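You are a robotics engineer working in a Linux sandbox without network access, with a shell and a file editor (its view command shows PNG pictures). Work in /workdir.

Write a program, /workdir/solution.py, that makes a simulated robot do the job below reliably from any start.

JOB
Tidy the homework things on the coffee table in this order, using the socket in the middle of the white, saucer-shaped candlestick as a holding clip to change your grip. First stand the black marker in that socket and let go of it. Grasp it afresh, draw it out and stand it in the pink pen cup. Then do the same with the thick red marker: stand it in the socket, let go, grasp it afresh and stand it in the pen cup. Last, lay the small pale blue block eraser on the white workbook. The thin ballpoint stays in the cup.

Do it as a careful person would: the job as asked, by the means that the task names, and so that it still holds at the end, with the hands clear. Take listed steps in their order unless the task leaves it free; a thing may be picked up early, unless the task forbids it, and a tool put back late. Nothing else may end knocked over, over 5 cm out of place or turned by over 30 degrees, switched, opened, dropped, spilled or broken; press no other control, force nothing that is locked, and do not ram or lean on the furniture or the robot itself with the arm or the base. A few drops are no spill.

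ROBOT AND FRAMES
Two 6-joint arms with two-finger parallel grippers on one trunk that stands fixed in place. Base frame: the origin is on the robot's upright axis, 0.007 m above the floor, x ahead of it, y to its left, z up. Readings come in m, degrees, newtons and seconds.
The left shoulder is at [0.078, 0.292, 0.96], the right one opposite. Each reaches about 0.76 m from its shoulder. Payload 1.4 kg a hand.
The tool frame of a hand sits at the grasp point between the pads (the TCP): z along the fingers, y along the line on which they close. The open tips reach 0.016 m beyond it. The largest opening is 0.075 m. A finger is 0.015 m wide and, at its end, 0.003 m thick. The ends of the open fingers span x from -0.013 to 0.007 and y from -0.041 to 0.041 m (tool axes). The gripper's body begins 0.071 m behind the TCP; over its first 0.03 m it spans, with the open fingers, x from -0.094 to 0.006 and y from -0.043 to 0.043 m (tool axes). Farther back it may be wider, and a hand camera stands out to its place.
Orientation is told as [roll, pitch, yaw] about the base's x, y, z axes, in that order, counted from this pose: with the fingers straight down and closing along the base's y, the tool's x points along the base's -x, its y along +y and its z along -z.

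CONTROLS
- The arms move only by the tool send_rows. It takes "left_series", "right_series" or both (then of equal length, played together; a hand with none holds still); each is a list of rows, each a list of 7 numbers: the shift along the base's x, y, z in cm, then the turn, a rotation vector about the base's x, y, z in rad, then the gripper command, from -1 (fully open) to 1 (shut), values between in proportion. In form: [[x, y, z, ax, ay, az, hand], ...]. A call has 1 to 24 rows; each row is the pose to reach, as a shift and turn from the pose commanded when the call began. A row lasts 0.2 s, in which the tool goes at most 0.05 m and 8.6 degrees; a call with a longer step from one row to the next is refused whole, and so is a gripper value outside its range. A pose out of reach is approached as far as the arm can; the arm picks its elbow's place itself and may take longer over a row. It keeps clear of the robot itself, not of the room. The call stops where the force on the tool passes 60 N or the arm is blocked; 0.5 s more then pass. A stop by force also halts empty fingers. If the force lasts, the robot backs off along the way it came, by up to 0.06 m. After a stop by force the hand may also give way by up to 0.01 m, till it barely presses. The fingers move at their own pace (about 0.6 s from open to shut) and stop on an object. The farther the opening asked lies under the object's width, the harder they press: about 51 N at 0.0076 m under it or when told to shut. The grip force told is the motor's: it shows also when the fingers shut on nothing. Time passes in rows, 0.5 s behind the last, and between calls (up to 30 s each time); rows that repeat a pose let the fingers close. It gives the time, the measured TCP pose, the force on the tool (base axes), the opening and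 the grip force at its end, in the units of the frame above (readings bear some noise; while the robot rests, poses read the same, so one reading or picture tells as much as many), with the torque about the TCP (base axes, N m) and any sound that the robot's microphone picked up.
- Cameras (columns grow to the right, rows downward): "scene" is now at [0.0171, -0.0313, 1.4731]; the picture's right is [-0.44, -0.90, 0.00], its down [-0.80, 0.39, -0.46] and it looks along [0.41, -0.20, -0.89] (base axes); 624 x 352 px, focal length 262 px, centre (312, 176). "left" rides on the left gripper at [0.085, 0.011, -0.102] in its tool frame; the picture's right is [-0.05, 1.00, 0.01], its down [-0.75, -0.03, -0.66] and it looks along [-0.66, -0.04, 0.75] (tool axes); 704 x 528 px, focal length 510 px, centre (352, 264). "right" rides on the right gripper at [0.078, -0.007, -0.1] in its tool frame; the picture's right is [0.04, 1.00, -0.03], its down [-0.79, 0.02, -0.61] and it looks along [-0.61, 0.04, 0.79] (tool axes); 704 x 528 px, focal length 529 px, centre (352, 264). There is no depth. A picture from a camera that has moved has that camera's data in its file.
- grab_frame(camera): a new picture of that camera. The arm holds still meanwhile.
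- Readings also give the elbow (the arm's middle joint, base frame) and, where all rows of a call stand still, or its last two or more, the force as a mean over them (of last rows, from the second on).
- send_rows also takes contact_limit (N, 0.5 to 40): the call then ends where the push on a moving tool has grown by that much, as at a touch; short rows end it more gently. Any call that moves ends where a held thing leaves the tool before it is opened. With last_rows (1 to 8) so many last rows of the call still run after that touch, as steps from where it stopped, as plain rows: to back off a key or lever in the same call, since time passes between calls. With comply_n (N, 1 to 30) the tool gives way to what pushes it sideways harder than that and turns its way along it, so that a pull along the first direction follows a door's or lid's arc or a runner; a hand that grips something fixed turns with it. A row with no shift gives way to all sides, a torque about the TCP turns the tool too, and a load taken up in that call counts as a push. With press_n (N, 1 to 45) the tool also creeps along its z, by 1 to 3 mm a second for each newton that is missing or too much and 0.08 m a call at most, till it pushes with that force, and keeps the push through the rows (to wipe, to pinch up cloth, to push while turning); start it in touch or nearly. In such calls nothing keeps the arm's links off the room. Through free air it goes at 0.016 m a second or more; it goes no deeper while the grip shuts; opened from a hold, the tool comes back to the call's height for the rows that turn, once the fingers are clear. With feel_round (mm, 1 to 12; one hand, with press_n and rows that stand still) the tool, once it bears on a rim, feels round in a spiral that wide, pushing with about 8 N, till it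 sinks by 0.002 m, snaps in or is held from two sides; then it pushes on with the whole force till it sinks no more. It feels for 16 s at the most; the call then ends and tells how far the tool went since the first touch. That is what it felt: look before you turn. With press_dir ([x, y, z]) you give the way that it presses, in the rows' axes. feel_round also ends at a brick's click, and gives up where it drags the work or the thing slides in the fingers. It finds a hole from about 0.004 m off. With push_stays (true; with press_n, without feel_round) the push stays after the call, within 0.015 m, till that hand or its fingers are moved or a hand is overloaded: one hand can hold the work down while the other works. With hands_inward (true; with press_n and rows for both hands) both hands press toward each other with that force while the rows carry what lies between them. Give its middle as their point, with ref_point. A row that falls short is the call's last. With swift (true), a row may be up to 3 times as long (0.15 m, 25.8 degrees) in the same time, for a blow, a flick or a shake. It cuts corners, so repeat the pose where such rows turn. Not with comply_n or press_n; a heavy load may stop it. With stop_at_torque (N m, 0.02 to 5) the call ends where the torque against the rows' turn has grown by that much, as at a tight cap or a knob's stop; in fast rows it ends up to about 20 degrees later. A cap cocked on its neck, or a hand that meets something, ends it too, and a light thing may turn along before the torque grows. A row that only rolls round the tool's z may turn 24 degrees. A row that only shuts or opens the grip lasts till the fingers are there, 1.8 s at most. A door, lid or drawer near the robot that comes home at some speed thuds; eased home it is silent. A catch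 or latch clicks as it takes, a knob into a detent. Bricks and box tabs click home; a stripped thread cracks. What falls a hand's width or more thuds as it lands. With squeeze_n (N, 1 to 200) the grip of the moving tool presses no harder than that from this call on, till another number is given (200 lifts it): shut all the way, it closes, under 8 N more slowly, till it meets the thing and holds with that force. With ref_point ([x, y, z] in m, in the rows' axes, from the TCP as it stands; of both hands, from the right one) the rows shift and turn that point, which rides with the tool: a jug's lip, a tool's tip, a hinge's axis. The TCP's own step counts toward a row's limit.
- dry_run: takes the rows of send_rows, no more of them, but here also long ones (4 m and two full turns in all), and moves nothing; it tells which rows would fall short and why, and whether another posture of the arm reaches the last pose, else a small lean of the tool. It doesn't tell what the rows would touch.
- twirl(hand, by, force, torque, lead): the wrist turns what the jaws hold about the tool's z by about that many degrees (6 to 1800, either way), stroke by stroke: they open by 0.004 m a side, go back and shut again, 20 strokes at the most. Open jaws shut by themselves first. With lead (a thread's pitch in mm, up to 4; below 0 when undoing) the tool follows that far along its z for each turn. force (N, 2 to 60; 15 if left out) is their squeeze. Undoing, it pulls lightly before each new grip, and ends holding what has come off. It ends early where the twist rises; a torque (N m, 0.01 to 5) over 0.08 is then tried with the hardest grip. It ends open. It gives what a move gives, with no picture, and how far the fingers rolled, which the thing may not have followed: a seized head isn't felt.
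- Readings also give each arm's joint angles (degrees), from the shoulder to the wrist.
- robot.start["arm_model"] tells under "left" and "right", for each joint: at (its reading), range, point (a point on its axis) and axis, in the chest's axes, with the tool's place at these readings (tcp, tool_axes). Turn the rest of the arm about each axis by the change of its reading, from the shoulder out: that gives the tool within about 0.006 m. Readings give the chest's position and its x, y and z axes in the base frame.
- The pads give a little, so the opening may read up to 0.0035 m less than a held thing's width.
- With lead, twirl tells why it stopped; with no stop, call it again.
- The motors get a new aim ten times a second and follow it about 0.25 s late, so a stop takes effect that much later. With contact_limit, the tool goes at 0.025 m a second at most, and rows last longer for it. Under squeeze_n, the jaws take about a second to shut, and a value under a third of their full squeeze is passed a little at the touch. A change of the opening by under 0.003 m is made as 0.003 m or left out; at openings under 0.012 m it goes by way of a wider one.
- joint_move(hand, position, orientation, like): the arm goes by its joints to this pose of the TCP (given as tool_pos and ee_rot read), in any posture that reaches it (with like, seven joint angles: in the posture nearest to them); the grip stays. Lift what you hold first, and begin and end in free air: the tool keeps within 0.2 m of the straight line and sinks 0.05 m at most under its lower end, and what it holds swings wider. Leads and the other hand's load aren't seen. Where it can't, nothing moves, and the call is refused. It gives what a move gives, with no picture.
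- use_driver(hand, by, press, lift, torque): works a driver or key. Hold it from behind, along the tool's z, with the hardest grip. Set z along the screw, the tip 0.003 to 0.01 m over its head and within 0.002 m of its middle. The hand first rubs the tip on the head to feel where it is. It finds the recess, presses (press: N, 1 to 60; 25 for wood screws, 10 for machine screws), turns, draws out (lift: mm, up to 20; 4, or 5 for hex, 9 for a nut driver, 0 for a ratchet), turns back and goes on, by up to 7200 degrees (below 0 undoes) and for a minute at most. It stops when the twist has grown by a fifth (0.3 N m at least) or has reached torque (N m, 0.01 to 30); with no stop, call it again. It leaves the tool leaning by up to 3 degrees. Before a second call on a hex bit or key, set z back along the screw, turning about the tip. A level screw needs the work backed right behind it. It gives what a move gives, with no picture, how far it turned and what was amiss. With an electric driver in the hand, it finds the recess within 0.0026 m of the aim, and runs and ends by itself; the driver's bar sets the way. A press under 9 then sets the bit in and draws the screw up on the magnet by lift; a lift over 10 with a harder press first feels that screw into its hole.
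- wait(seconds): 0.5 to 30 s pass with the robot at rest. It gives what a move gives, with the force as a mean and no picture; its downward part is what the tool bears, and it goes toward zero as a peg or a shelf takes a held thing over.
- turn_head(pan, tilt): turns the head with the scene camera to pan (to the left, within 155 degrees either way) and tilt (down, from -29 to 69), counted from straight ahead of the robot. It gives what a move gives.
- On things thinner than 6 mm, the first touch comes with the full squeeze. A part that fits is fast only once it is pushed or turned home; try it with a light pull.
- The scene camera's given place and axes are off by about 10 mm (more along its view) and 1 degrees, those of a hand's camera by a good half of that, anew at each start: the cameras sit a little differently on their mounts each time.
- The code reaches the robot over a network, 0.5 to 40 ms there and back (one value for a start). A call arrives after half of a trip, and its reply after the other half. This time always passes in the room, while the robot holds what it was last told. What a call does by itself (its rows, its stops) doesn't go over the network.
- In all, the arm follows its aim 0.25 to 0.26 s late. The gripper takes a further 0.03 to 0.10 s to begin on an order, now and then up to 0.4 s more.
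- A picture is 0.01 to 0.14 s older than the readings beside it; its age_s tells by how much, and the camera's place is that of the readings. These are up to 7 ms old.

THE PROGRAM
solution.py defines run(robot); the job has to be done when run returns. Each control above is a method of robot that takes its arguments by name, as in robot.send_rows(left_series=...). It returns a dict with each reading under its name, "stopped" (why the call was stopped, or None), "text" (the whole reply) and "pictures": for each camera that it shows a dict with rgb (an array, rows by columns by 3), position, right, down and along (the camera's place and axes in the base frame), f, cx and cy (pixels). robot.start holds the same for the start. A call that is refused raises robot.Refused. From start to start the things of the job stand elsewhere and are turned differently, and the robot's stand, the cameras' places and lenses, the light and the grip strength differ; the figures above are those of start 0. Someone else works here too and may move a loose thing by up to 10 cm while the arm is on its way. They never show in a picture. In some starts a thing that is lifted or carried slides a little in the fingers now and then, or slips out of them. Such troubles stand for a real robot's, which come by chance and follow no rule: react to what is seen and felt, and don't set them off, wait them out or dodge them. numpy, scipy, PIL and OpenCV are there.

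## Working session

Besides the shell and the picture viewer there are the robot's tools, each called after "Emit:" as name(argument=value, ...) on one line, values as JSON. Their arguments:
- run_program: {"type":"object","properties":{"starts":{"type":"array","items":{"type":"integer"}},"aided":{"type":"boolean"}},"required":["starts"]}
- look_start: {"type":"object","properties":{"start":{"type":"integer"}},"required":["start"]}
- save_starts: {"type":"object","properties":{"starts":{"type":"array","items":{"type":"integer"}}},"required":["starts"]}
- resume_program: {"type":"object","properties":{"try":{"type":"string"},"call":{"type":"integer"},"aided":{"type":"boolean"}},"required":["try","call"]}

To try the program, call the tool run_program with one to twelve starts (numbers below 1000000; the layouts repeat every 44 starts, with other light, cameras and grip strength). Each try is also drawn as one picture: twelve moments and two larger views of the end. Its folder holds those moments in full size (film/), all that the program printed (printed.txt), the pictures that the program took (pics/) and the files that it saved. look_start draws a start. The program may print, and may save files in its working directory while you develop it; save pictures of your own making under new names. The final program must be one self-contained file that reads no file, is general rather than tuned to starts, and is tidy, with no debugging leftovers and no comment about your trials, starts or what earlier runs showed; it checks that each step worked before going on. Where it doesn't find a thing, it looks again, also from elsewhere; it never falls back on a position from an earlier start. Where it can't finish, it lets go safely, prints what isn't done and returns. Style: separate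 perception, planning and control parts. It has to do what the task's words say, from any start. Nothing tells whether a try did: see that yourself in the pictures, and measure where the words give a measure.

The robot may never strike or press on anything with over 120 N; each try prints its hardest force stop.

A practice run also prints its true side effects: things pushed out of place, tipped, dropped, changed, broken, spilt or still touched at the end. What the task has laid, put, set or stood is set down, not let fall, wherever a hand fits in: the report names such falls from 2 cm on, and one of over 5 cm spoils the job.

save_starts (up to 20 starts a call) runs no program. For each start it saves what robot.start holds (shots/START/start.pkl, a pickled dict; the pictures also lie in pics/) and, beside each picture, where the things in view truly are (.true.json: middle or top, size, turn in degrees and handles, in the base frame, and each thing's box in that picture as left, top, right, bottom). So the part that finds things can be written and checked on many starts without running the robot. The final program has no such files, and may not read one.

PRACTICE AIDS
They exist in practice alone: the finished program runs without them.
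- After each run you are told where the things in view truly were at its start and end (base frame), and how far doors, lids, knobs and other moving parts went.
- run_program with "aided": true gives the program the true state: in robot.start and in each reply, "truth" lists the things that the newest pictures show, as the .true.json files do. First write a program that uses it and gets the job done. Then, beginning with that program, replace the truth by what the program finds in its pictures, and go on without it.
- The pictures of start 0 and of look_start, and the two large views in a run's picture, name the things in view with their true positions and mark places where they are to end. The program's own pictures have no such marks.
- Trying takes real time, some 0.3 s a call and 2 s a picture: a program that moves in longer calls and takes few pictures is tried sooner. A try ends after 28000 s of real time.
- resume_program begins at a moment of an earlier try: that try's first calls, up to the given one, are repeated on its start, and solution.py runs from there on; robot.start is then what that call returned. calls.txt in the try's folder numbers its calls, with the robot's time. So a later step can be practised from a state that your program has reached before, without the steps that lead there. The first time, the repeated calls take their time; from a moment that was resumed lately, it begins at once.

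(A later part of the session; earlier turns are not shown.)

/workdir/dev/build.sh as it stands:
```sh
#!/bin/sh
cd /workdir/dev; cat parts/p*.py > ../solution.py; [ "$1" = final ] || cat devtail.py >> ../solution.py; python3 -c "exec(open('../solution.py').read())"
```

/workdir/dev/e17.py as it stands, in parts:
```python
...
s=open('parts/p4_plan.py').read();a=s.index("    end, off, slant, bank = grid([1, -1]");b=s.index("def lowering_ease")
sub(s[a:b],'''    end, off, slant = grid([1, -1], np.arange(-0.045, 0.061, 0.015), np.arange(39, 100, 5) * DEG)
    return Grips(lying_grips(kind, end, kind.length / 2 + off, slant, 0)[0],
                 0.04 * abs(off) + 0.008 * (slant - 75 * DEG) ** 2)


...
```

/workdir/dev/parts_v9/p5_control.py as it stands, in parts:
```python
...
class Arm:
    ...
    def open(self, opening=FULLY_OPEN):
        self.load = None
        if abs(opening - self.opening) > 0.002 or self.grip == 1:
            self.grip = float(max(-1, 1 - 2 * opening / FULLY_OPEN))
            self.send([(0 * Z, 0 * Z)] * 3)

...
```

```bash
cd /workdir/dev && sed -n 2011,2290p ../solution.py
```

```text
    def __init__(self, arms, world, scout):
        self.arms, self.world, self.scout = arms, world, scout
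        self.doubted = {}

    def expect(self, seen, kind):
        """Break off for a new look at a thing that isn't seen, unless such a look found it unmoved."""
        position = self.world.things[kind].position()
        if not seen and norm(position - self.doubted.get(kind, np.inf)) > 0.012:
            self.doubted[kind] = position
            raise Setback(f'the {kind.name} is not seen where it was')

    def pick(self, arm, kind, grip):
        """Take a resting thing off the table."""
        world, scout = self.world, self.scout
        opening = pick_opening(world, kind, grip)
        scout.calibrate(arm)
        scout.go(arm, shift(0.06 * Z) @ footing(world.things[kind]) @ grip)
        if kind is ERASER:
            self.expect(scout.check(arm.look(), kind, radius=0.025, same_within=0.02) < 0.02, kind)
        else:
            self.expect(world.track_pen(arm.look(), kind), kind)
        arm.open(opening)
        goal = footing(world.things[kind]) @ grip
        arm.misses.append(goal)
        arm.approach(goal, -Z, (0.04, 0.027, 0.01))
        beyond = -0.001 if kind is ERASER else 0.008
        depth = min(arm.touch_down(goal, beyond), beyond)
        if depth < -0.009:
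            raise Setback(f'the fingers did not get down beside the {kind.name}')
        pose = shift(-depth * Z) @ world.things[kind].pose()
        if kind is not ERASER:
            world.things[kind].guess = shift(-depth * Z) @ world.things[kind].guess
            self.expect(world.track_pen(arm.look(), kind), kind)
        arm.grasp(kind, pose)
        arm.misses.clear()
        del world.things[kind]
        arm.glide(shift(0.05 * Z) @ arm.pose())

    def lay(self, arm, spot, grip):
        """Set the load down on a footing and let go."""
        kind = arm.load.kind
        arm.approach(spot @ grip, -Z, [0.03])
        arm.touch_down(spot @ grip, beyond=0.025)
        arm.open(arm.opening + 0.018)
        self.world.put(kind, spot)
        self.world.last_place[kind] = origin(spot)
        arm.glide(shift(0.06 * Z) @ arm.pose())
        arm.open()

    def fetch(self, kind, grips):
        """Take a thing in one of these grips; if none is in reach, only lay it where one will be."""
        merit, arm, grip = plan_pick(self.arms, self.world, kind, grips)
        relay = plan_relay(self.arms, self.world, kind, grips) if merit < GOOD_PLAN else [-1]
        if max(merit, relay[0]) < -0.02:
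            raise Setback(f'the {kind.name} cannot be reached')
        if merit > relay[0] - 0.002:
            self.pick(arm, kind, grip)
            return arm
        _, arm, first_grip, spot, grip = relay
        self.pick(arm, kind, first_grip)
        self.scout.go(arm, shift(0.05 * Z) @ spot @ grip)
        self.lay(arm, spot, grip)
        return None

    def let_stand(self, arm, holder, opening):
        """Let go of a marker whose lower end is down in a holder, and draw the hand back."""
        world, pen = self.world, arm.load.kind
        stance = shift(-world.things[holder].position()) @ arm.pose() @ inverse(arm.load.grip())
        arm.open(opening)
        world.put(holder, footing(world.things[holder]))
        world.things[pen] = world.standing(pen, holder, origin(stance), axis(stance, 2))
        world.last_place[pen] = world.things[holder].position()
        arm.glide(shift(0.025 * Z) @ arm.pose() @ shift(-0.05 * Z))
        self.scout.rise(arm)
        arm.open()

    def stand_in_socket(self, arm):
        """Look at a held marker against several grounds, then lower it into the socket and let go."""
        insertion = Insertion(arm, self.world)
        asides = insertion.above(0.1, 0.05 * heading(np.arange(6) * 60 * DEG))
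        for pose in asides[np.argsort(-Space(arm, self.world).ease(asides, enough=0.05))[:3]]:
            self.scout.go(arm, pose)
            insertion.look(0.016)
        self.scout.go(arm, insertion.above(0.1))
        insertion.look(0.008)
        arm.descend_to(insertion.above(0.065, 0.008 * insertion.outward(0)))
        insertion.look(0.003)
        self.expect(insertion.socket_seen, CANDLESTICK)
        if not insertion.find_hole():
            raise Setback(f'the {arm.load.kind.name} did not go into the socket')
        self.let_stand(arm, CANDLESTICK, FULLY_OPEN)

    def regrasp(self, pen):
        """Grasp the marker in the socket afresh and draw it out."""
        world, scout = self.world, self.scout
        merit, arm, grip = plan_regrasp(self.arms, world, pen)
        if merit < -0.015:
            raise Setback(f'the {pen.name} cannot be taken from the socket to the cup')
        scout.calibrate(arm)
        scout.go(arm, lower_end(world.things[pen]) @ grip @ shift(-0.06 * Z))
        view = arm.look()
        holder_shows = Outline(world.things[CANDLESTICK], view).visible.mean() > 0.4
        if holder_shows:
            self.expect(scout.check(view, CANDLESTICK) < 0.01, CANDLESTICK)
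        self.expect(world.track_pen(view, pen) or holder_shows, pen)
        arm.open(0.045)
        foot = lower_end(world.things[pen])
        arm.approach(foot @ grip, axis(foot @ grip, 2), (0.035, 0.012, 0))
        arm.grasp(pen, world.things[pen].pose())
        del world.things[pen]
        world.put(CANDLESTICK, footing(world.things[CANDLESTICK]))
        pivot = world.things[CANDLESTICK].position() + 0.02 * Z
        upright = shift(pivot) @ swing(axis(foot, 2), Z) @ shift(-pivot) @ arm.pose()
        arm.glide(shift(0.008 * Z) @ upright, pace=0.3)
        arm.approach(shift(0.06 * Z) @ upright, Z, (0.045, 0.03, 0))
        return arm

    def stand_in_cup(self, arm):
        world, scout, pen = self.world, self.scout, arm.load.kind
        stance = plan_cup_stance(arm, world)

        def above(height):
            return shift(world.things[CUP].position()) @ stance @ shift(height * Z) @ arm.load.grip()

        scout.go(arm, above(CUP_HOVER))
        view = arm.look()
        arm.load = measure_held(arm.load, [view])
        if Outline(world.things[CUP], view).visible.mean() < 0.4:
            view = scout.scene_view()
        self.expect(scout.check(view, CUP, radius=0.05) < 0.015, CUP)
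        arm.descend_to(above(CUP_TOP + 0.005))
        if not -0.014 < arm.touch_down(above(0), 0.025, -axis(stance, 2)) < np.inf:
            raise Setback(f'the {pen.name} did not go down to the bottom of the cup')
        self.let_stand(arm, CUP, 0.035)

    def lay_on_workbook(self, arm):
        world, scout = self.world, self.scout
        spots, dislike = workbook_spots(world)
        _, spot, grip = plan_laying(arm, world, spots, dislike, without=[WORKBOOK])
        scout.go(arm, shift(0.06 * Z) @ spot @ grip)
        self.expect(scout.check(scout.scene_view(), WORKBOOK, radius=0.04) < 0.02, WORKBOOK)
        self.lay(arm, spot, grip)

    def put_down(self, arm):
        """Get rid of a load safely: on a free spot, else in the socket, else right beneath."""
        spots, room = free_spots(self.world, arm.load.kind, 600)
        merit, spot, grip = plan_laying(arm, self.world, spots, np.maximum(0.025 - room, 0))
        try:
            if merit < -0.002 and arm.load.kind is not ERASER:
                self.stand_in_socket(arm)
            else:
                self.scout.go(arm, shift(0.05 * Z) @ spot @ grip)
                self.lay(arm, spot, grip)
        except Setback:
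            if arm.load:
                arm.touch_down(arm.pose(), beyond=0.2)
                arm.open()

    def recover(self):
        """After a setback, get both hands free and clear."""
        for arm in self.arms.values():
            self.scout.rise(arm)
            if arm.load:
                self.put_down(arm)
                self.scout.rise(arm)
            if arm.lost:
                self.world.last_place.update([arm.lost])
                arm.lost = None
            arm.open()


class Job:
    """Looks at how far each part of the job has got, and takes the next step from there."""

    def __init__(self, robot):
        self.arms = {side: Arm(robot, side) for side in SIDES}
        self.arms['left'].other, self.arms['right'].other = self.arms['right'], self.arms['left']
        self.world = World()
        self.scout = Scout(robot, self.arms, self.world)
        self.hands = Hands(self.arms, self.world, self.scout)
        self.stood_in_socket = set()

    def persist(self, advance, setbacks=7):
        """Advance a part of the job till it is seen to be done."""
        troubled = False
        for _ in range(20):
            try:
                if troubled:
                    self.hands.recover()
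                troubled, done = False, advance()
                self.hands.doubted.clear()
                if done:
                    return
            except Setback as setback:
                troubled, setbacks = True, setbacks - 1
                if not setbacks:
                    raise
                print(f'Trying again: {setback}.')
        raise Setback('too many attempts')

    def deliver(self, arm, put, target, attempts=4):
        """Put a load in its place, looking at that place again after a failure."""
        for left in reversed(range(attempts)):
            try:
                return put(arm)
            except Setback as setback:
                if not left or not arm.load:
                    raise
                print(f'Trying again: {setback}.')
                self.scout.rise(arm)
                self.scout.require(target)

    def look_over_table(self):
        for kind in (ERASER, RED, WORKBOOK):
            self.scout.find(kind)
        self.scout.find_standing(BALLPOINT, CUP)
        return True

    def advance_marker(self, pen):
        scout, hands = self.scout, self.hands
        holder = scout.locate(pen, [CANDLESTICK] + [CUP] * (pen in self.stood_in_socket) + [None])
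        if holder is CANDLESTICK:
            self.stood_in_socket.add(pen)
            scout.require(CUP)
            self.deliver(hands.regrasp(pen), hands.stand_in_cup, CUP)
        elif holder is None:
            arm = hands.fetch(pen, grips_for_socket(self.arms, self.world, pen))
            if arm:
                self.deliver(arm, hands.stand_in_socket, CANDLESTICK)
        return holder is CUP

    def advance_eraser(self):
        scout, hands, world = self.scout, self.hands, self.world

        def laid():
            return ERASER in world.things and world.on_workbook(world.things[ERASER].corners())

        scout.require(WORKBOOK)
        if not (laid() and scout.see_on_paper()):
            scout.require(ERASER)
        if laid():
            return True
        arm = hands.fetch(ERASER, grips_for_workbook(self.arms, world))
        if arm:
            self.deliver(arm, hands.lay_on_workbook, WORKBOOK)
        return False

    def withdraw(self):
        self.hands.recover()
        self.scout.park()
        return True

    def run(self):
        parts = {'find the table': self.scout.survey,
                 'look over the things': self.look_over_table,
                 'stand the black marker in the cup': lambda: self.advance_marker(BLACK),
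                 'stand the red marker in the cup': lambda: self.advance_marker(RED),
                 'lay the eraser on the workbook': self.advance_eraser}
        try:
            for name in list(parts):
                self.persist(parts[name])
                del parts[name]
        except Setback as setback:
            print(f'Not done, as {setback}:', '; '.join(parts) + '.')
        try:
            self.persist(self.withdraw, setbacks=4)
        except Setback as setback:
            print(f'The hands are not drawn back, as {setback}.')


def run(robot):
    Job(robot).run()
```

Emit:
run_program(starts=[3001,3006,3011,3016,3021,3026,3031,3036,3041,3046])

```text
start 3001: the simulator could not run this start; take another

start 3006: the simulator could not run this start; take another

start 3011: the simulator could not run this start; take another

start 3016: the simulator could not run this start; take another

start 3021: the simulator could not run this start; take another

start 3026: the simulator could not run this start; take another

start 3031: the simulator could not run this start; take another

start 3036: the simulator could not run this start; take another

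start 3041: the simulator could not run this start; take another

start 3046: the simulator could not run this start; take another
```

```bash
cd /workdir && ls -lt runs | head -20; free -m; df -h /workdir /tmp; ps aux --sort=-%mem | head -8
```

```text
total 560
drwxr-xr-x 4 agent agent 4096 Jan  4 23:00 026_start3036
drwxr-xr-x 4 agent agent 4096 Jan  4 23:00 026_start3031
drwxr-xr-x 4 agent agent 4096 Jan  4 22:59 026_start3041
drwxr-xr-x 4 agent agent 4096 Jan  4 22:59 026_start3001
drwxr-xr-x 4 agent agent 4096 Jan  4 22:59 026_start3046
drwxr-xr-x 4 agent agent 4096 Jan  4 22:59 026_start3006
drwxr-xr-x 4 agent agent 4096 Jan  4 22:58 026_start3016
drwxr-xr-x 4 agent agent 4096 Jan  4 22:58 026_start3021
drwxr-xr-x 4 agent agent 4096 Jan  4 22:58 026_start3026
drwxr-xr-x 4 agent agent 4096 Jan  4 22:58 026_start3011
drwxr-xr-x 4 agent agent 4096 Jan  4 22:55 025_start2060
drwxr-xr-x 4 agent agent 4096 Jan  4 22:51 025_start1922
drwxr-xr-x 4 agent agent 4096 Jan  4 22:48 025_start1968
drwxr-xr-x 4 agent agent 4096 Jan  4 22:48 025_start1829
drwxr-xr-x 4 agent agent 4096 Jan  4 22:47 025_start1691
drwxr-xr-x 4 agent agent 4096 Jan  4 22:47 025_start1783
drwxr-xr-x 4 agent agent 4096 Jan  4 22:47 025_start1645
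drwxr-xr-x 4 agent agent 4096 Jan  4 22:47 025_start2014
drwxr-xr-x 4 agent agent 4096 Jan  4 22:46 025_start1737
               total        used        free      shared  buff/cache   available
Mem:            3984         376        3372          13         476        3608
Swap:              0           0           0
Filesystem      Size  Used Avail Use% Mounted on
/dev/vda        252G  7.1G   75G   9% /
/dev/vda        252G  7.1G   75G   9% /
USER       PID %CPU %MEM    VSZ   RSS TTY      STAT START   TIME COMMAND
root         1  0.4  0.3  68572 16004 ?        S<Ll 10:49   3:25 /process_api --firecracker-init --addr 0.0.0.0:2024 --max-ws-buffer-size 32768 --block-local-connections --log-vsock-port 5002 --control-vsock-port 5001 --listen-vsock-port 2024 --tcp-readiness-only --auth-required
agent     2899  0.0  0.1   7112  4224 ?        R    23:04   0:00 ps aux --sort=-%mem
agent      451  0.0  0.0   6272  3716 ?        Ss   10:50   0:00 bash /dev/fd/3
agent     2891  0.0  0.0   6272  3476 ?        S    23:04   0:00 bash /dev/fd/3
agent     2900  0.0  0.0   7696  3224 ?        S    23:04   0:00 head -8
agent     2892  0.0  0.0   6012  2924 ?        S    23:04   0:00 bash /dev/fd/3
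```

```bash
cd /workdir/runs && for d in 026_*; do echo "== $d: $(ls $d) | pics $(ls $d/pics | wc -l) film $(ls $d/film | wc -l)"; ls -lt --time-style=full-iso $d/pics | sed -n 2p; cat $d/printed.txt 2>/dev/null | tail -3; tail -2 $d/calls.txt 2>/dev/null; done
```

```text
== 026_start3001: pics
printed.txt
solution.py | pics 68 film 0
-rw-r--r-- 1 agent agent    196 1970-01-01 00:00:00.000000000 +0000 000_left.json
Trying again: the black marker is not seen where it was.
== 026_start3006: pics
printed.txt
solution.py | pics 66 film 0
-rw-r--r-- 1 agent agent    197 1970-01-01 00:00:00.000000000 +0000 000_left.json
== 026_start3011: pics
printed.txt
solution.py | pics 78 film 0
-rw-r--r-- 1 agent agent    198 1970-01-01 00:00:00.000000000 +0000 000_left.json
== 026_start3016: pics
printed.txt
solution.py | pics 76 film 0
-rw-r--r-- 1 agent agent    198 1970-01-01 00:00:00.000000000 +0000 000_left.json
== 026_start3021: pics
printed.txt
solution.py | pics 68 film 0
-rw-r--r-- 1 agent agent    198 1970-01-01 00:00:00.000000000 +0000 000_left.json
== 026_start3026: pics
printed.txt
solution.py | pics 70 film 0
-rw-r--r-- 1 agent agent    198 1970-01-01 00:00:00.000000000 +0000 000_left.json
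== 026_start3031: pics
printed.txt
solution.py | pics 60 film 0
-rw-r--r-- 1 agent agent    196 1970-01-01 00:00:00.000000000 +0000 000_left.json
== 026_start3036: pics
printed.txt
solution.py | pics 60 film 0
-rw-r--r-- 1 agent agent    198 1970-01-01 00:00:00.000000000 +0000 000_left.json
Trying again: the black marker is not seen where it was.
== 026_start3041: pics
printed.txt
solution.py | pics 62 film 0
-rw-r--r-- 1 agent agent    195 1970-01-01 00:00:00.000000000 +0000 000_left.json
== 026_start3046: pics
printed.txt
solution.py | pics 66 film 0
-rw-r--r-- 1 agent agent    198 1970-01-01 00:00:00.000000000 +0000 000_left.jsonls: cannot access '026_start3001/film': No such file or directory
ls: cannot access '026_start3006/film': No such file or directory
ls: cannot access '026_start3011/film': No such file or directory
ls: cannot access '026_start3016/film': No such file or directory
ls: cannot access '026_start3021/film': No such file or directory
ls: cannot access '026_start3026/film': No such file or directory
ls: cannot access '026_start3031/film': No such file or directory
ls: cannot access '026_start3036/film': No such file or directory
ls: cannot access '026_start3041/film': No such file or directory
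ls: cannot access '026_start3046/film': No such file or directory
```

Emit:
run_program(starts=[3102,3107,3112,3117,3122])

```text
start 3102: the program ran to its end; ended at 564 s after 331 calls; force stops 0; side effects: none; picture: runs/027_start3102/film.png
truly, at the start (base frame, m): marker middle [0.368, 0.014, 0.431], turned -86.0 degrees; white candlestick top [0.494, 0.254, 0.428], turned 4.0 degrees; marker middle [0.355, 0.035, 0.431], turned -86.0 degrees; eraser middle [0.371, 0.205, 0.436], turned -180.0 degrees; workbook middle [0.554, -0.227, 0.43], turned 33.0 degrees; ballpoint pen middle [0.522, 0.095, 0.51], turned 81.0 degrees; pen cup middle [0.542, 0.093, 0.486], turned 82.0 degrees; enamel candlestick middle [0.507, 0.255, 0.44], turned 4.0 degrees; coffee table middle [0.513, 0.115, 0.207], turned -87.0 degrees; glass middle [0.649, 0.501, 0.488], turned -86.0 degrees
truly, at the end (base frame, m): marker middle [0.542, 0.105, 0.535], turned -68.0 degrees; white candlestick top [0.495, 0.253, 0.428], turned 4.0 degrees; pen cup top [0.542, 0.093, 0.427], turned 82.0 degrees; marker middle [0.539, 0.082, 0.52], turned -81.0 degrees; eraser middle [0.555, -0.228, 0.45], turned -97.0 degrees; workbook middle [0.554, -0.227, 0.43], turned 33.0 degrees; round speaker pairing button middle [0.335, -0.82, 0.469], slid to -0.0 (shut 0.0, open 0.002)
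truly, parts that move: round speaker pairing button slides from 0 (shut) to 2 (open) mm: -0 at the start, -0 to -0 on the way, -0 at the end

start 3107: the program ran to its end; ended at 692 s after 390 calls; force stops 0; side effects: none; picture: runs/027_start3107/film.png
truly, at the start (base frame, m): marker middle [0.267, -0.175, 0.448], turned -92.0 degrees; white candlestick top [0.431, 0.1, 0.446], turned -2.0 degrees; marker middle [0.264, -0.105, 0.448], turned -92.0 degrees; eraser middle [0.285, 0.03, 0.455], turned 145.0 degrees; workbook middle [0.41, -0.352, 0.448], turned -159.0 degrees; ballpoint pen middle [0.468, -0.092, 0.527], turned -132.0 degrees; pen cup middle [0.452, -0.08, 0.503], turned -131.0 degrees; enamel candlestick middle [0.443, 0.1, 0.458], turned -2.0 degrees; coffee table middle [0.435, -0.04, 0.216], turned -93.0 degrees
truly, at the end (base frame, m): marker middle [0.445, -0.09, 0.552], turned -53.0 degrees; white candlestick top [0.432, 0.1, 0.446], turned -1.0 degrees; marker middle [0.458, -0.072, 0.537], turned -174.0 degrees; eraser middle [0.411, -0.353, 0.469], turned 90.0 degrees; workbook middle [0.41, -0.352, 0.448], turned -159.0 degrees
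Trying again: the black marker did not go down to the bottom of the cup.

start 3112: the program ran to its end; ended at 691 s after 399 calls; force stops 0; side effects: none; picture: runs/027_start3112/film.png
truly, at the start (base frame, m): marker middle [0.537, 0.084, 0.447], turned 94.0 degrees; white candlestick top [0.408, -0.157, 0.445], turned -176.0 degrees; pen cup top [0.356, -0.02, 0.444], turned -159.0 degrees; marker middle [0.551, 0.062, 0.447], turned 94.0 degrees; eraser middle [0.566, -0.078, 0.454], turned 132.0 degrees; workbook middle [0.354, 0.33, 0.447], turned -175.0 degrees; ballpoint pen middle [0.363, -0.038, 0.527], turned -160.0 degrees; pen cup middle [0.356, -0.02, 0.503], turned -159.0 degrees; enamel candlestick middle [0.395, -0.158, 0.457], turned -176.0 degrees; coffee table middle [0.39, -0.018, 0.221], turned 92.0 degrees; glass middle [0.249, -0.409, 0.505], turned 94.0 degrees
truly, at the end (base frame, m): marker middle [0.344, -0.027, 0.551], turned -81.0 degrees; white candlestick top [0.408, -0.155, 0.445], turned -176.0 degrees; pen cup top [0.356, -0.02, 0.444], turned -159.0 degrees; marker middle [0.365, -0.02, 0.536], turned 163.0 degrees; eraser middle [0.354, 0.327, 0.468], turned -164.0 degrees; workbook middle [0.354, 0.33, 0.447], turned -175.0 degrees; glass middle [0.249, -0.409, 0.505], turned 94.0 degrees

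start 3117: the program ran to its end; ended at 540 s after 318 calls; force stops 1, the hardest at 60 N; side effects: none; picture: runs/027_start3117/film.png
truly, at the start (base frame, m): marker middle [0.379, -0.081, 0.462], turned -97.0 degrees; white candlestick top [0.568, 0.178, 0.46], turned -7.0 degrees; marker middle [0.383, -0.011, 0.462], turned -97.0 degrees; eraser middle [0.394, 0.125, 0.468], turned 43.0 degrees; workbook middle [0.524, -0.245, 0.462], turned 173.0 degrees; ballpoint pen middle [0.555, -0.009, 0.541], turned 99.0 degrees; pen cup middle [0.574, -0.005, 0.517], turned 99.0 degrees; enamel candlestick middle [0.58, 0.177, 0.472], turned -7.0 degrees; coffee table middle [0.559, 0.038, 0.231], turned -98.0 degrees
truly, at the end (base frame, m): marker middle [0.571, 0.021, 0.562], turned 14.0 degrees; white candlestick top [0.569, 0.178, 0.46], turned -7.0 degrees; marker middle [0.557, 0.014, 0.55], turned 24.0 degrees; eraser middle [0.529, -0.243, 0.482], turned -20.0 degrees; workbook middle [0.524, -0.245, 0.462], turned 173.0 degrees
Trying again: the right arm stopped: stopped in row 1 (right hand): the force on the tool passed its limit at 60 N (the readings are from after the stop); the commanded pose is now the measured one.

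start 3122: the program ran to its end; ended at 687 s after 398 calls; force stops 0; side effects: none; picture: runs/027_start3122/film.png
truly, at the start (base frame, m): marker middle [0.262, -0.211, 0.446], turned -94.0 degrees; white candlestick top [0.438, 0.055, 0.444], turned -4.0 degrees; marker middle [0.263, -0.142, 0.446], turned -94.0 degrees; eraser middle [0.367, -0.096, 0.451], turned -52.0 degrees; workbook middle [0.481, -0.451, 0.446], turned -35.0 degrees; ballpoint pen middle [0.463, -0.098, 0.525], turned -60.0 degrees; pen cup middle [0.447, -0.109, 0.501], turned -59.0 degrees; enamel candlestick middle [0.45, 0.054, 0.456], turned -4.0 degrees; coffee table middle [0.436, -0.085, 0.217], turned -96.0 degrees
truly, at the end (base frame, m): marker middle [0.462, -0.135, 0.55], turned 45.0 degrees; white candlestick top [0.439, 0.055, 0.444], turned -4.0 degrees; pen cup top [0.447, -0.109, 0.443], turned -59.0 degrees; marker middle [0.439, -0.1, 0.535], turned -28.0 degrees; eraser middle [0.482, -0.453, 0.465], turned 175.0 degrees; workbook middle [0.481, -0.451, 0.446], turned -35.0 degrees
Trying again: the workbook is not seen where it was.
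```

View /workdir/runs/027_start3117/film.png

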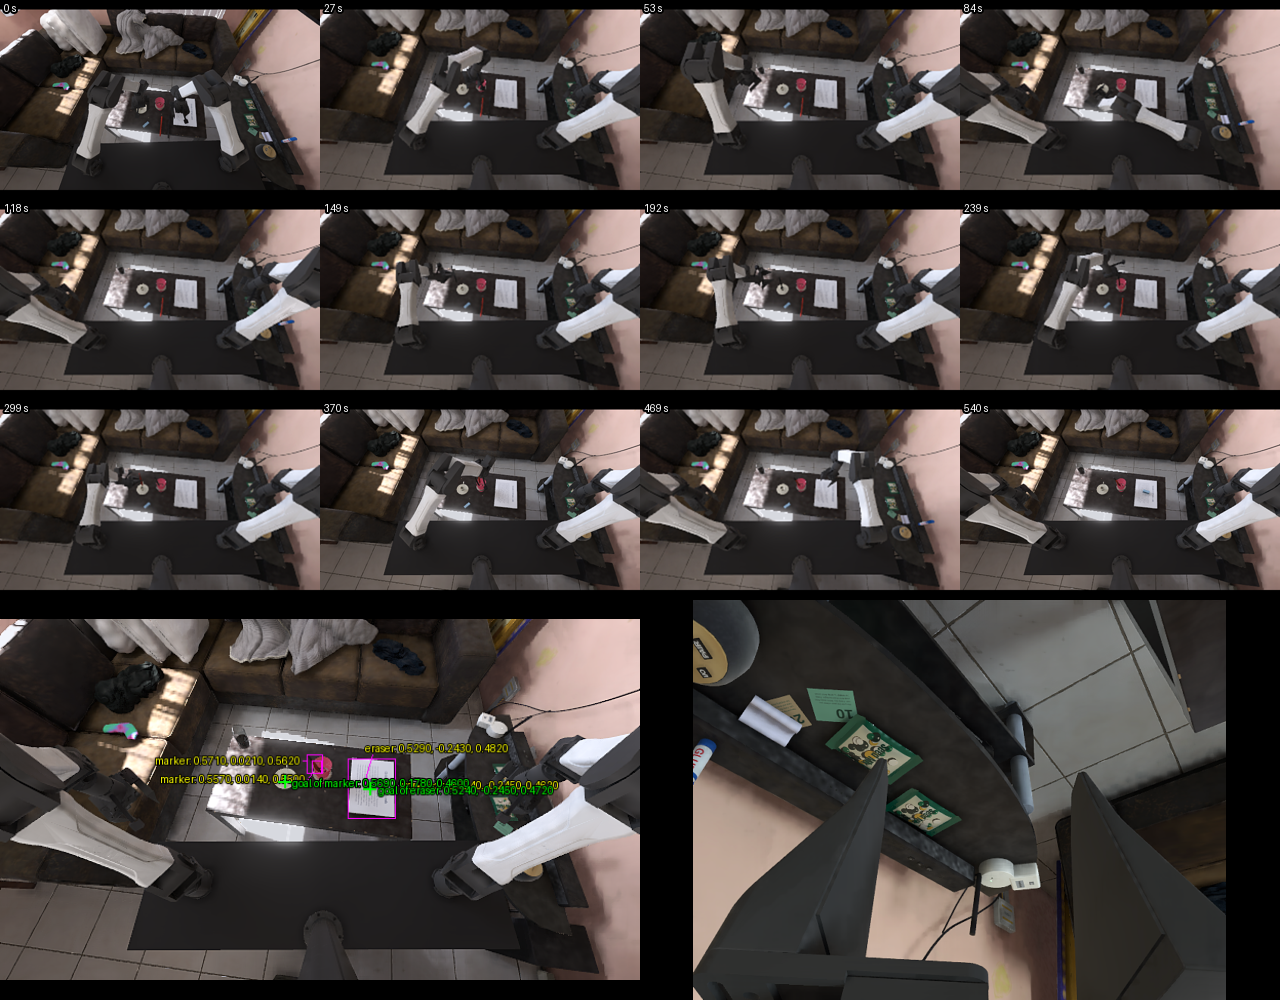

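```bash
cd /workdir/runs/027_start3117 && ls; grep -n -i "stop" calls.txt | head; head -5 calls.txt | cut -c1-400; cat ../../dev/devtail.py
```

```text
calls.txt
film
film.png
pics
printed.txt
solution.py
1 5.0 s send_rows
2 9.7 s send_rows
3 10.8 s turn_head
4 10.8 s grab_frame
5 15.6 s send_rows


# ---- dev only
import pickle, time, traceback
LOG, TRACE = [], []
class Tap:
    def __init__(s, robot):
        s.r, s.start, s.Refused = robot, robot.start, robot.Refused
        s.log('start', {}, robot.start)
    def log(s, name, k, r):
        LOG.append((name, k, {**r, 'pictures': {c: {a: b for a, b in p.items() if a != 'rgb'} for c, p in r.get('pictures', {}).items()}}))
    def __getattr__(s, name):
        def call(**k):
            _flush()
            r = getattr(s.r, name)(**k); s.log(name, k, r); return r
        return call
def _short(a):
    if isinstance(a, Kind): return a.name
    if isinstance(a, Arm): return a.side
    if isinstance(a, Body): return '%s:%.2f' % (a.kind.name, getattr(a, 'score', -1))
    if isinstance(a, (float, np.floating)): return '%.4f' % a
    if isinstance(a, (bool, np.bool_, str)) or a is None: return str(a)
    if isinstance(a, tuple): return ' '.join(filter(None, map(_short, a)))
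    if isinstance(a, np.ndarray) and a.shape == (3,): return str(a.round(2))
    return ''
DEPTH = [0]
def _trace(owner, name):
    f = owner[name] if isinstance(owner, dict) else getattr(owner, name)
    def g(*a, **k):
        i = len(TRACE); TRACE.append('%3d %s%s(%s)' % (len(LOG) - 1, ' ' * DEPTH[0], name, _short(a))); DEPTH[0] += 1
        try:
            r = f(*a, **k); TRACE[i] += ' -> ' + _short(r) if r is not None or name.startswith('detect') else ''; return r
        except Setback as e:
            TRACE[i] += ' !! %s' % e; raise
        finally: DEPTH[0] -= 1
    owner.__setitem__(name, g) if isinstance(owner, dict) else setattr(owner, name, g)
for _o, _ns in ((Job, [n for n in vars(Job) if n[0] != '_' and n != 'run']), (Scout, 'survey check find find_standing locate glance see_on_paper'.split()), (World, [n for n in vars(World) if n[:5] in ('detec', 'track')]),
                (Arm, ['touch_down', 'grasp']), (globals(), ['plan_pick', 'plan_relay', 'plan_regrasp', 'measure_held'])):
    for _n in _ns: _trace(_o, _n)
VIEWS, PEND, JOB, PRIOR = [], [], [], {}
def _flush():
    while PEND and JOB:
        a, v, i = PEND.pop(); W = JOB[0].world
        if not i: continue
        th = {k.name: (b.pose(), b.carrier is W.table) for k, b in W.things.items()}
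        VIEWS.append(dict(i=i, v=v, done=False, side=a.side, q=v.joints, prior=a.load and PRIOR[a.side], load=a.load and (a.load.kind.name, a.load.local()), f=v.focal, opening=v.opening, esize=ERASER.size.value,
                          npic=sum(len(r['pictures']) for _, _, r in LOG[1:i + 1])))
        for o in VIEWS:
            if not o['done']: o.update(cam=o['v'].camera(), tool=o['v'].tool(), h=W.table.height(), things=th, done=a.calibration.done)
            if o['done']: o['v'] = None
def _wrap(owner, name, after):
    f = getattr(owner, name)
    def g(s, *a, **k):
        r = f(s, *a, **k); after(s, r); return r
    setattr(owner, name, g)
_wrap(Arm, 'look', lambda s, v: PEND.append((s, v, len(LOG) - 1)))
_wrap(Arm, 'grasp', lambda s, r: PRIOR.__setitem__(s.side, (s.load.local(), len(LOG) - 1)))
_wrap(Job, '__init__', lambda s, r: JOB.append(s))
_run = run
def run(robot):
    try: _run(Tap(robot))
    except Exception: print(traceback.format_exc()[-700:])
    finally:
        _flush(); pickle.dump([{k: v for k, v in o.items() if k != 'v'} for o in VIEWS], open('views.pkl', 'wb'))
        pickle.dump(LOG, open('log.pkl', 'wb')); open('trace.txt', 'w').write('\n'.join(TRACE) + '\n')
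        import resource; open('use.txt', 'w').write('%d MB %d s\n' % (resource.getrusage(0).ru_maxrss // 1024, time.process_time()))
```

```bash
cd /workdir/runs/027_start3117 && python3 - <<'E'
import os,json
L=[l.split() for l in open('calls.txt')]
pics=sorted(p for p in os.listdir('pics') if p.endswith('.png'))
print(len(pics), pics[:6])
k=3 if pics[2].startswith('000') else 0
out=[];t0=0
for l in L:
    t=float(l[1])
    if l[3]=='grab_frame':
        out.append('\n[%s t=%.0f %s]'%(l[0],t,pics[k][:-4])); k+=1
    else: out.append('%.1f'%(t-t0))
    t0=t
print(' '.join(out))
E
```

```text
70 ['000_left.png', '000_right.png', '000_scene.png', '005_scene.png', '007_left.png', '010_left.png']
5.0 4.7 1.1 
[4 t=11 005_scene] 4.8 
[6 t=16 007_left] 3.7 
[8 t=19 010_left] 2.3 
[10 t=22 012_left] 5.3 0.7 
[13 t=28 016_left] 5.4 2.5 
[16 t=36 020_left] 2.9 
[18 t=38 023_left] 5.5 
[20 t=44 026_left] 2.3 
[22 t=46 028_left] 6.2 4.3 5.4 0.7 
[27 t=63 035_right] 4.9 
[29 t=68 038_right] 2.5 
[31 t=70 040_right] 5.5 4.6 
[34 t=80 044_right] 3.0 
[36 t=84 047_right] 3.1 
[38 t=87 049_right] 6.6 
[40 t=93 052_right] 2.8 
[42 t=96 054_right] 3.3 
[44 t=99 057_right] 3.5 
[46 t=103 059_right] 3.2 
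[48 t=106 062_right] 4.7 
[50 t=111 064_right] 7.5 1.5 5.4 2.7 
[55 t=128 071_left] 1.4 1.3 1.3 1.4 1.1 0.9 0.9 0.9 0.9 
[65 t=138 082_left] 1.6 1.7 5.6 1.9 
[70 t=149 089_left] 1.8 
[72 t=150 091_left] 2.4 
[74 t=153 093_left] 2.6 
[76 t=156 095_left] 3.2 1.1 
[79 t=160 099_left] 4.5 1.1 
[82 t=165 102_left] 4.8 1.2 1.1 0.9 0.9 0.9 0.9 1.0 0.9 1.0 1.1 0.9 1.0 0.9 0.9 0.9 2.4 2.1 2.3 4.7 
[103 t=196 126_left] 2.9 
[105 t=199 128_left] 3.8 
[107 t=203 131_left] 1.8 
[109 t=205 133_left] 2.9 
[111 t=208 135_left] 4.0 
[113 t=212 137_left] 1.5 1.5 1.3 1.1 1.8 1.3 1.1 1.3 1.5 2.9 
[124 t=227 150_left] 1.9 1.1 1.1 0.9 0.9 1.0 0.9 0.9 0.9 0.9 1.0 0.9 0.9 1.0 0.9 1.0 0.9 0.9 0.9 0.9 1.4 2.1 1.3 1.9 
[149 t=253 177_left] 2.1 
[151 t=256 179_left] 5.7 
[153 t=261 181_left] 5.9 
[155 t=267 184_left] 1.4 1.3 1.1 1.3 1.2 0.9 0.9 0.9 0.9 0.9 
[166 t=278 195_left] 1.6 1.9 5.5 2.0 
[171 t=289 201_left] 2.0 
[173 t=291 203_left] 2.3 
[175 t=293 205_left] 2.6 
[177 t=296 207_left] 3.3 1.2 
[180 t=300 211_left] 4.8 1.2 
[183 t=306 214_left] 5.0 1.1 1.1 0.9 1.0 0.9 0.9 0.9 0.9 1.1 1.0 0.9 0.9 0.9 1.0 0.9 2.3 2.1 2.3 1.4 
[204 t=334 237_left] 4.1 
[206 t=338 239_left] 3.4 
[208 t=341 241_left] 2.1 
[210 t=343 243_left] 2.7 
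[212 t=346 245_left] 7.6 
[214 t=354 248_left] 1.3 1.5 1.4 1.1 1.5 1.3 1.1 1.3 1.6 4.1 
[225 t=370 259_left] 
[226 t=370 260_scene] 1.2 1.2 1.1 0.9 0.9 0.9 0.9 1.0 0.9 0.9 0.9 0.9 1.0 0.9 0.9 0.9 0.9 0.9 1.0 0.9 0.9 0.9 2.2 2.1 2.2 4.3 
[253 t=402 288_left] 3.0 
[255 t=405 290_left] 8.7 0.9 5.3 1.9 
[260 t=422 296_right] 5.9 1.9 5.5 
[264 t=435 300_left] 6.4 5.5 3.1 
[268 t=450 305_right] 1.5 1.3 1.1 1.4 1.1 0.9 0.9 0.9 0.9 1.9 1.5 5.2 
[281 t=469 319_right] 5.1 5.4 
[284 t=479 322_left] 6.1 5.5 3.3 
[288 t=494 327_right] 1.5 1.4 1.3 1.1 0.9 0.9 0.9 1.6 1.7 4.5 
[299 t=510 338_scene] 1.8 1.1 0.9 0.9 0.9 1.0 0.9 0.9 0.9 0.9 1.4 1.9 5.0 
[313 t=528 352_right] 2.8 
[315 t=531 354_right] 3.8 
[317 t=535 356_right] 5.3
```

```bash
cd /workdir/runs/027_start3117 && python3 - <<'E'
from PIL import Image
ns=['300_left','305_right','322_left','327_right']
im=Image.new('RGB',(1408,1056))
for i,n in enumerate(ns): im.paste(Image.open('pics/%s.png'%n),((i%2)*704,(i//2)*528))
im.save('/workdir/dev/m.png')
E
cat pics/305_right.json; cat pics/327_right.json
```

```text
{"position": [0.307, 0.1593, 0.6427], "right": [0.709, 0.6258, 0.3251], "down": [0.4119, -0.7417, 0.5295], "along": [0.5725, -0.2415, -0.7836], "f": 494.9, "cx": 352.0, "cy": 264.0, "age_s": 0.042}{"position": [0.2894, 0.0402, 0.5723], "right": [-0.6672, 0.7435, 0.0458], "down": [0.2171, 0.1353, 0.9667], "along": [0.7126, 0.6549, -0.2516], "f": 494.9, "cx": 352.0, "cy": 264.0, "age_s": 0.03}
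```

View /workdir/dev/m.png

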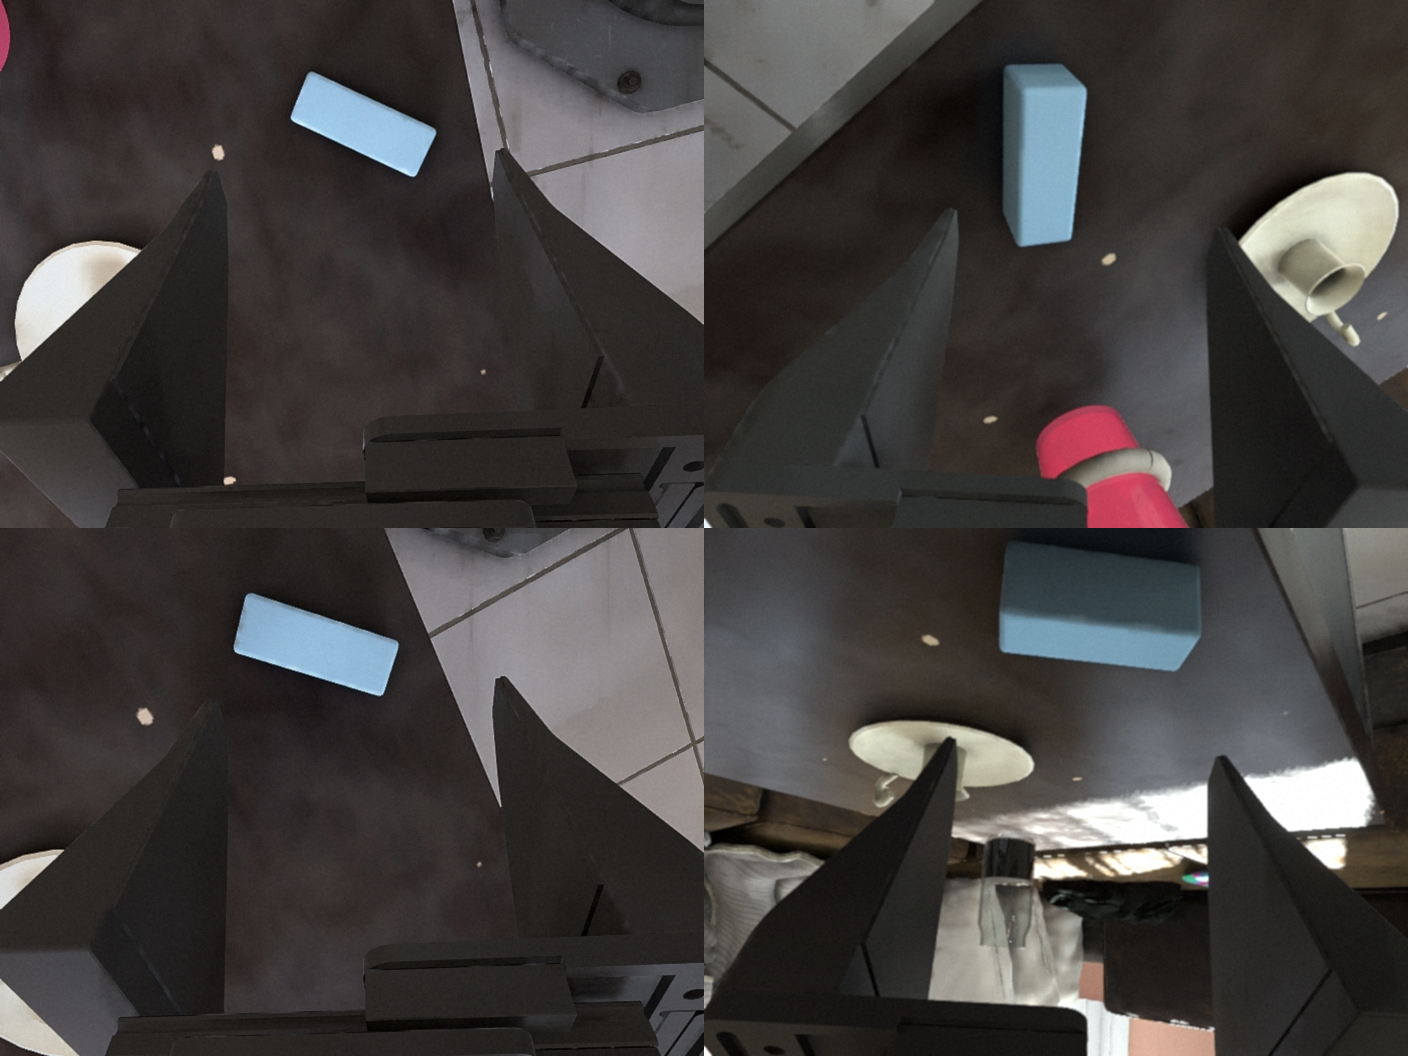

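```bash
cd /workdir && cat > solution.py <<'E'
def run(robot):
    s = robot.start
    for k, v in s.items():
        if k.startswith('right') or k in ('stopped', 't'): print(k, v)
    robot.grab_frame(camera='right'); robot.grab_frame(camera='scene')
E
sed -n 274,280p runs/027_start3117/calls.txt
```

```text
274 457.5 s send_rows
275 458.4 s send_rows
276 459.3 s send_rows
277 460.2 s send_rows
278 462.1 s send_rows
279 463.6 s send_rows
280 468.8 s send_rows
```

Emit:
resume_program(try="027_start3117", call=277, aided=true)

```text
start 3117: the program ran to its end; ended at 460 s after 2 calls; force stops 1, the hardest at 60 N; side effects: stand eraser is still touched; picture: runs/028_start3117/film.png
truly, at the start (base frame, m): marker middle [0.379, -0.081, 0.462], turned -97.0 degrees; white candlestick top [0.568, 0.178, 0.46], turned -7.0 degrees; marker middle [0.383, -0.011, 0.462], turned -97.0 degrees; eraser middle [0.394, 0.125, 0.468], turned 43.0 degrees; workbook middle [0.524, -0.245, 0.462], turned 173.0 degrees; ballpoint pen middle [0.555, -0.009, 0.541], turned 99.0 degrees; pen cup middle [0.574, -0.005, 0.517], turned 99.0 degrees; enamel candlestick middle [0.58, 0.177, 0.472], turned -7.0 degrees; coffee table middle [0.559, 0.038, 0.231], turned -98.0 degrees
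truly, at the end (base frame, m): marker middle [0.571, 0.021, 0.562], turned 14.0 degrees; white candlestick top [0.569, 0.178, 0.46], turned -7.0 degrees; marker middle [0.557, 0.014, 0.55], turned 24.0 degrees; eraser middle [0.399, 0.131, 0.471], turned 43.0 degrees; workbook middle [0.524, -0.245, 0.462], turned 173.0 degrees; enamel candlestick middle [0.581, 0.176, 0.472], turned -7.0 degrees; coffee table middle [0.559, 0.038, 0.231], turned -98.0 degrees; pen cup middle [0.574, -0.005, 0.517], turned 99.0 degrees; ballpoint pen middle [0.56, -0.014, 0.539], turned 84.0 degrees
stopped stopped in row 1 (right hand): the force on the tool passed its limit at 60 N (the readings are from after the stop); the commanded pose is now the measured one
t 460.2
right_tool_pos [0.3938, 0.1378, 0.4934]
right_ee_rot [21.4, 5.5, -51.2]
right_contact_force [6.4, 6.4, -5.2]
right_mean force [-5.41, -6.56, 9.7]
right_ft_torque [-0.17, -0.02, 0.05]
right_gripper_width 0.0195
right_grip_force 59.1
right_joint angles [47.6, 105.0, 0.0, 44.2, 8.9, 88.1, 100.2]
right_elbow [0.2451, -0.097, 0.892]
right joints allow a turn about the tool's z of [10.0, -40.0]
```

Emit:
resume_program(try="027_start3117", call=276, aided=true)

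```text
start 3117: the program ran to its end; ended at 459 s after 2 calls; force stops 0; side effects: none; picture: runs/029_start3117/film.png
truly, at the start (base frame, m): marker middle [0.379, -0.081, 0.462], turned -97.0 degrees; white candlestick top [0.568, 0.178, 0.46], turned -7.0 degrees; marker middle [0.383, -0.011, 0.462], turned -97.0 degrees; eraser middle [0.394, 0.125, 0.468], turned 43.0 degrees; workbook middle [0.524, -0.245, 0.462], turned 173.0 degrees; ballpoint pen middle [0.555, -0.009, 0.541], turned 99.0 degrees; pen cup middle [0.574, -0.005, 0.517], turned 99.0 degrees; enamel candlestick middle [0.58, 0.177, 0.472], turned -7.0 degrees; coffee table middle [0.559, 0.038, 0.231], turned -98.0 degrees
truly, at the end (base frame, m): marker middle [0.571, 0.021, 0.562], turned 14.0 degrees; white candlestick top [0.569, 0.178, 0.46], turned -7.0 degrees; marker middle [0.557, 0.014, 0.55], turned 24.0 degrees; eraser middle [0.394, 0.125, 0.468], turned 43.0 degrees; workbook middle [0.524, -0.245, 0.462], turned 173.0 degrees; enamel candlestick middle [0.581, 0.176, 0.472], turned -7.0 degrees; coffee table middle [0.559, 0.038, 0.231], turned -98.0 degrees; pen cup middle [0.574, -0.005, 0.517], turned 99.0 degrees; ballpoint pen middle [0.56, -0.014, 0.539], turned 84.0 degrees
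stopped None
t 459.3
right_tool_pos [0.3887, 0.132, 0.4874]
right_ee_rot [20.2, 4.8, -51.2]
right_contact_force [-6.2, -6.8, 8.1]
right_ft_torque [0.1, -0.03, 0.03]
right_gripper_width 0.045
right_grip_force 0.1
right_joint angles [47.7, 105.3, 0.0, 44.6, 9.4, 88.6, 100.0]
right_elbow [0.2449, -0.0969, 0.89]
right joints allow a turn about the tool's z of [10.0, -40.0]
```

```bash
cd /workdir/dev && ./build.sh final && cat > seq.py <<'E'
import os,sys,glob
d=glob.glob('/workdir/runs/%s_start%s'%tuple(sys.argv[1].split('_')))[0]
L=[l.split() for l in open(d+'/calls.txt')]
pics=sorted(p for p in os.listdir(d+'/pics') if p.endswith('.png'))
if len(sys.argv)>2:
    from PIL import Image
    ns=[p for n in sys.argv[2:] for p in pics if p.startswith('%03d_'%int(n))]
    w=2 if len(ns)<=4 else 3; s=(704,528) if len(ns)<=2 else (528,396)
    im=Image.new('RGB',(s[0]*w,s[1]*((len(ns)+w-1)//w)))
    for i,n in enumerate(ns): im.paste(Image.open(d+'/pics/'+n).resize(s),((i%w)*s[0],(i//w)*s[1]))
    im.save('/workdir/dev/m.png'); sys.exit()
k=3;out=[];t0=0
for l in L:
    t=float(l[1])
    if l[3]=='grab_frame':
        out.append('[%s %s]'%(l[0],pics[k][:5])); k+=1
    else: out.append('.' if t-t0<1.05 else '%.0f'%(t-t0))
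    t0=t
print(''.join(out))
E
python3 seq.py 027_3107
```

```text
351.[5 006_s]5[7 008_l]3[9 011_l]4[11 013_l]5[13 016_l]551[17 022_l]3[19 024_l]7[21 027_l]3[23 029_l]634[27 035_r]5[29 038_r]3[31 040_r]65[34 045_r]3[36 047_r]4[38 050_r]7[40 053_r]4[42 055_r]2[44 058_r]4[46 060_r]5[48 063_r]12[50 066_r]11111.....[61 078_r]22411........2215[79 099_r]73[82 103_r]7252[87 109_l]11111....[97 120_l]2263[102 126_l]2[104 129_l]2[106 131_l]3[108 133_l]31[111 136_l]51[114 140_l]511......1......2233[135 163_l]3[137 165_l]6254[142 171_r]3[144 173_r]3[146 176_r]645[150 181_l]2211211125[161 193_l]211....23[171 203_l]3[173 205_l]4[175 208_l]4[177 210_l]211............1.....1122525[206 241_r]4[208 243_r]5[210 245_r]11[212 248_r]11111.....[223 259_r]22411........1215[241 278_r]764[245 283_l]11111.....[256 294_l]2261[261 300_l]2[263 302_l]3[265 304_l]3[267 306_l]31[270 309_l]51[273 313_l]51.......1......2234[294 335_l]6[296 337_l]65[299 340_r]2[301 342_r]3[303 344_r]8.5.[308 350_l]2121211126[319 361_l]211....................2212525[350 394_r]4[352 396_r]7[354 398_r]6.[357 401_r]7.[360 404_r]21111...225[372 417_s]21........1215[387 432_r]3[389 434_r]4
```

```bash
cd /workdir/dev && python3 seq.py 027_3107 173 176 193 205 208 210
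```

```text
(no output)
```

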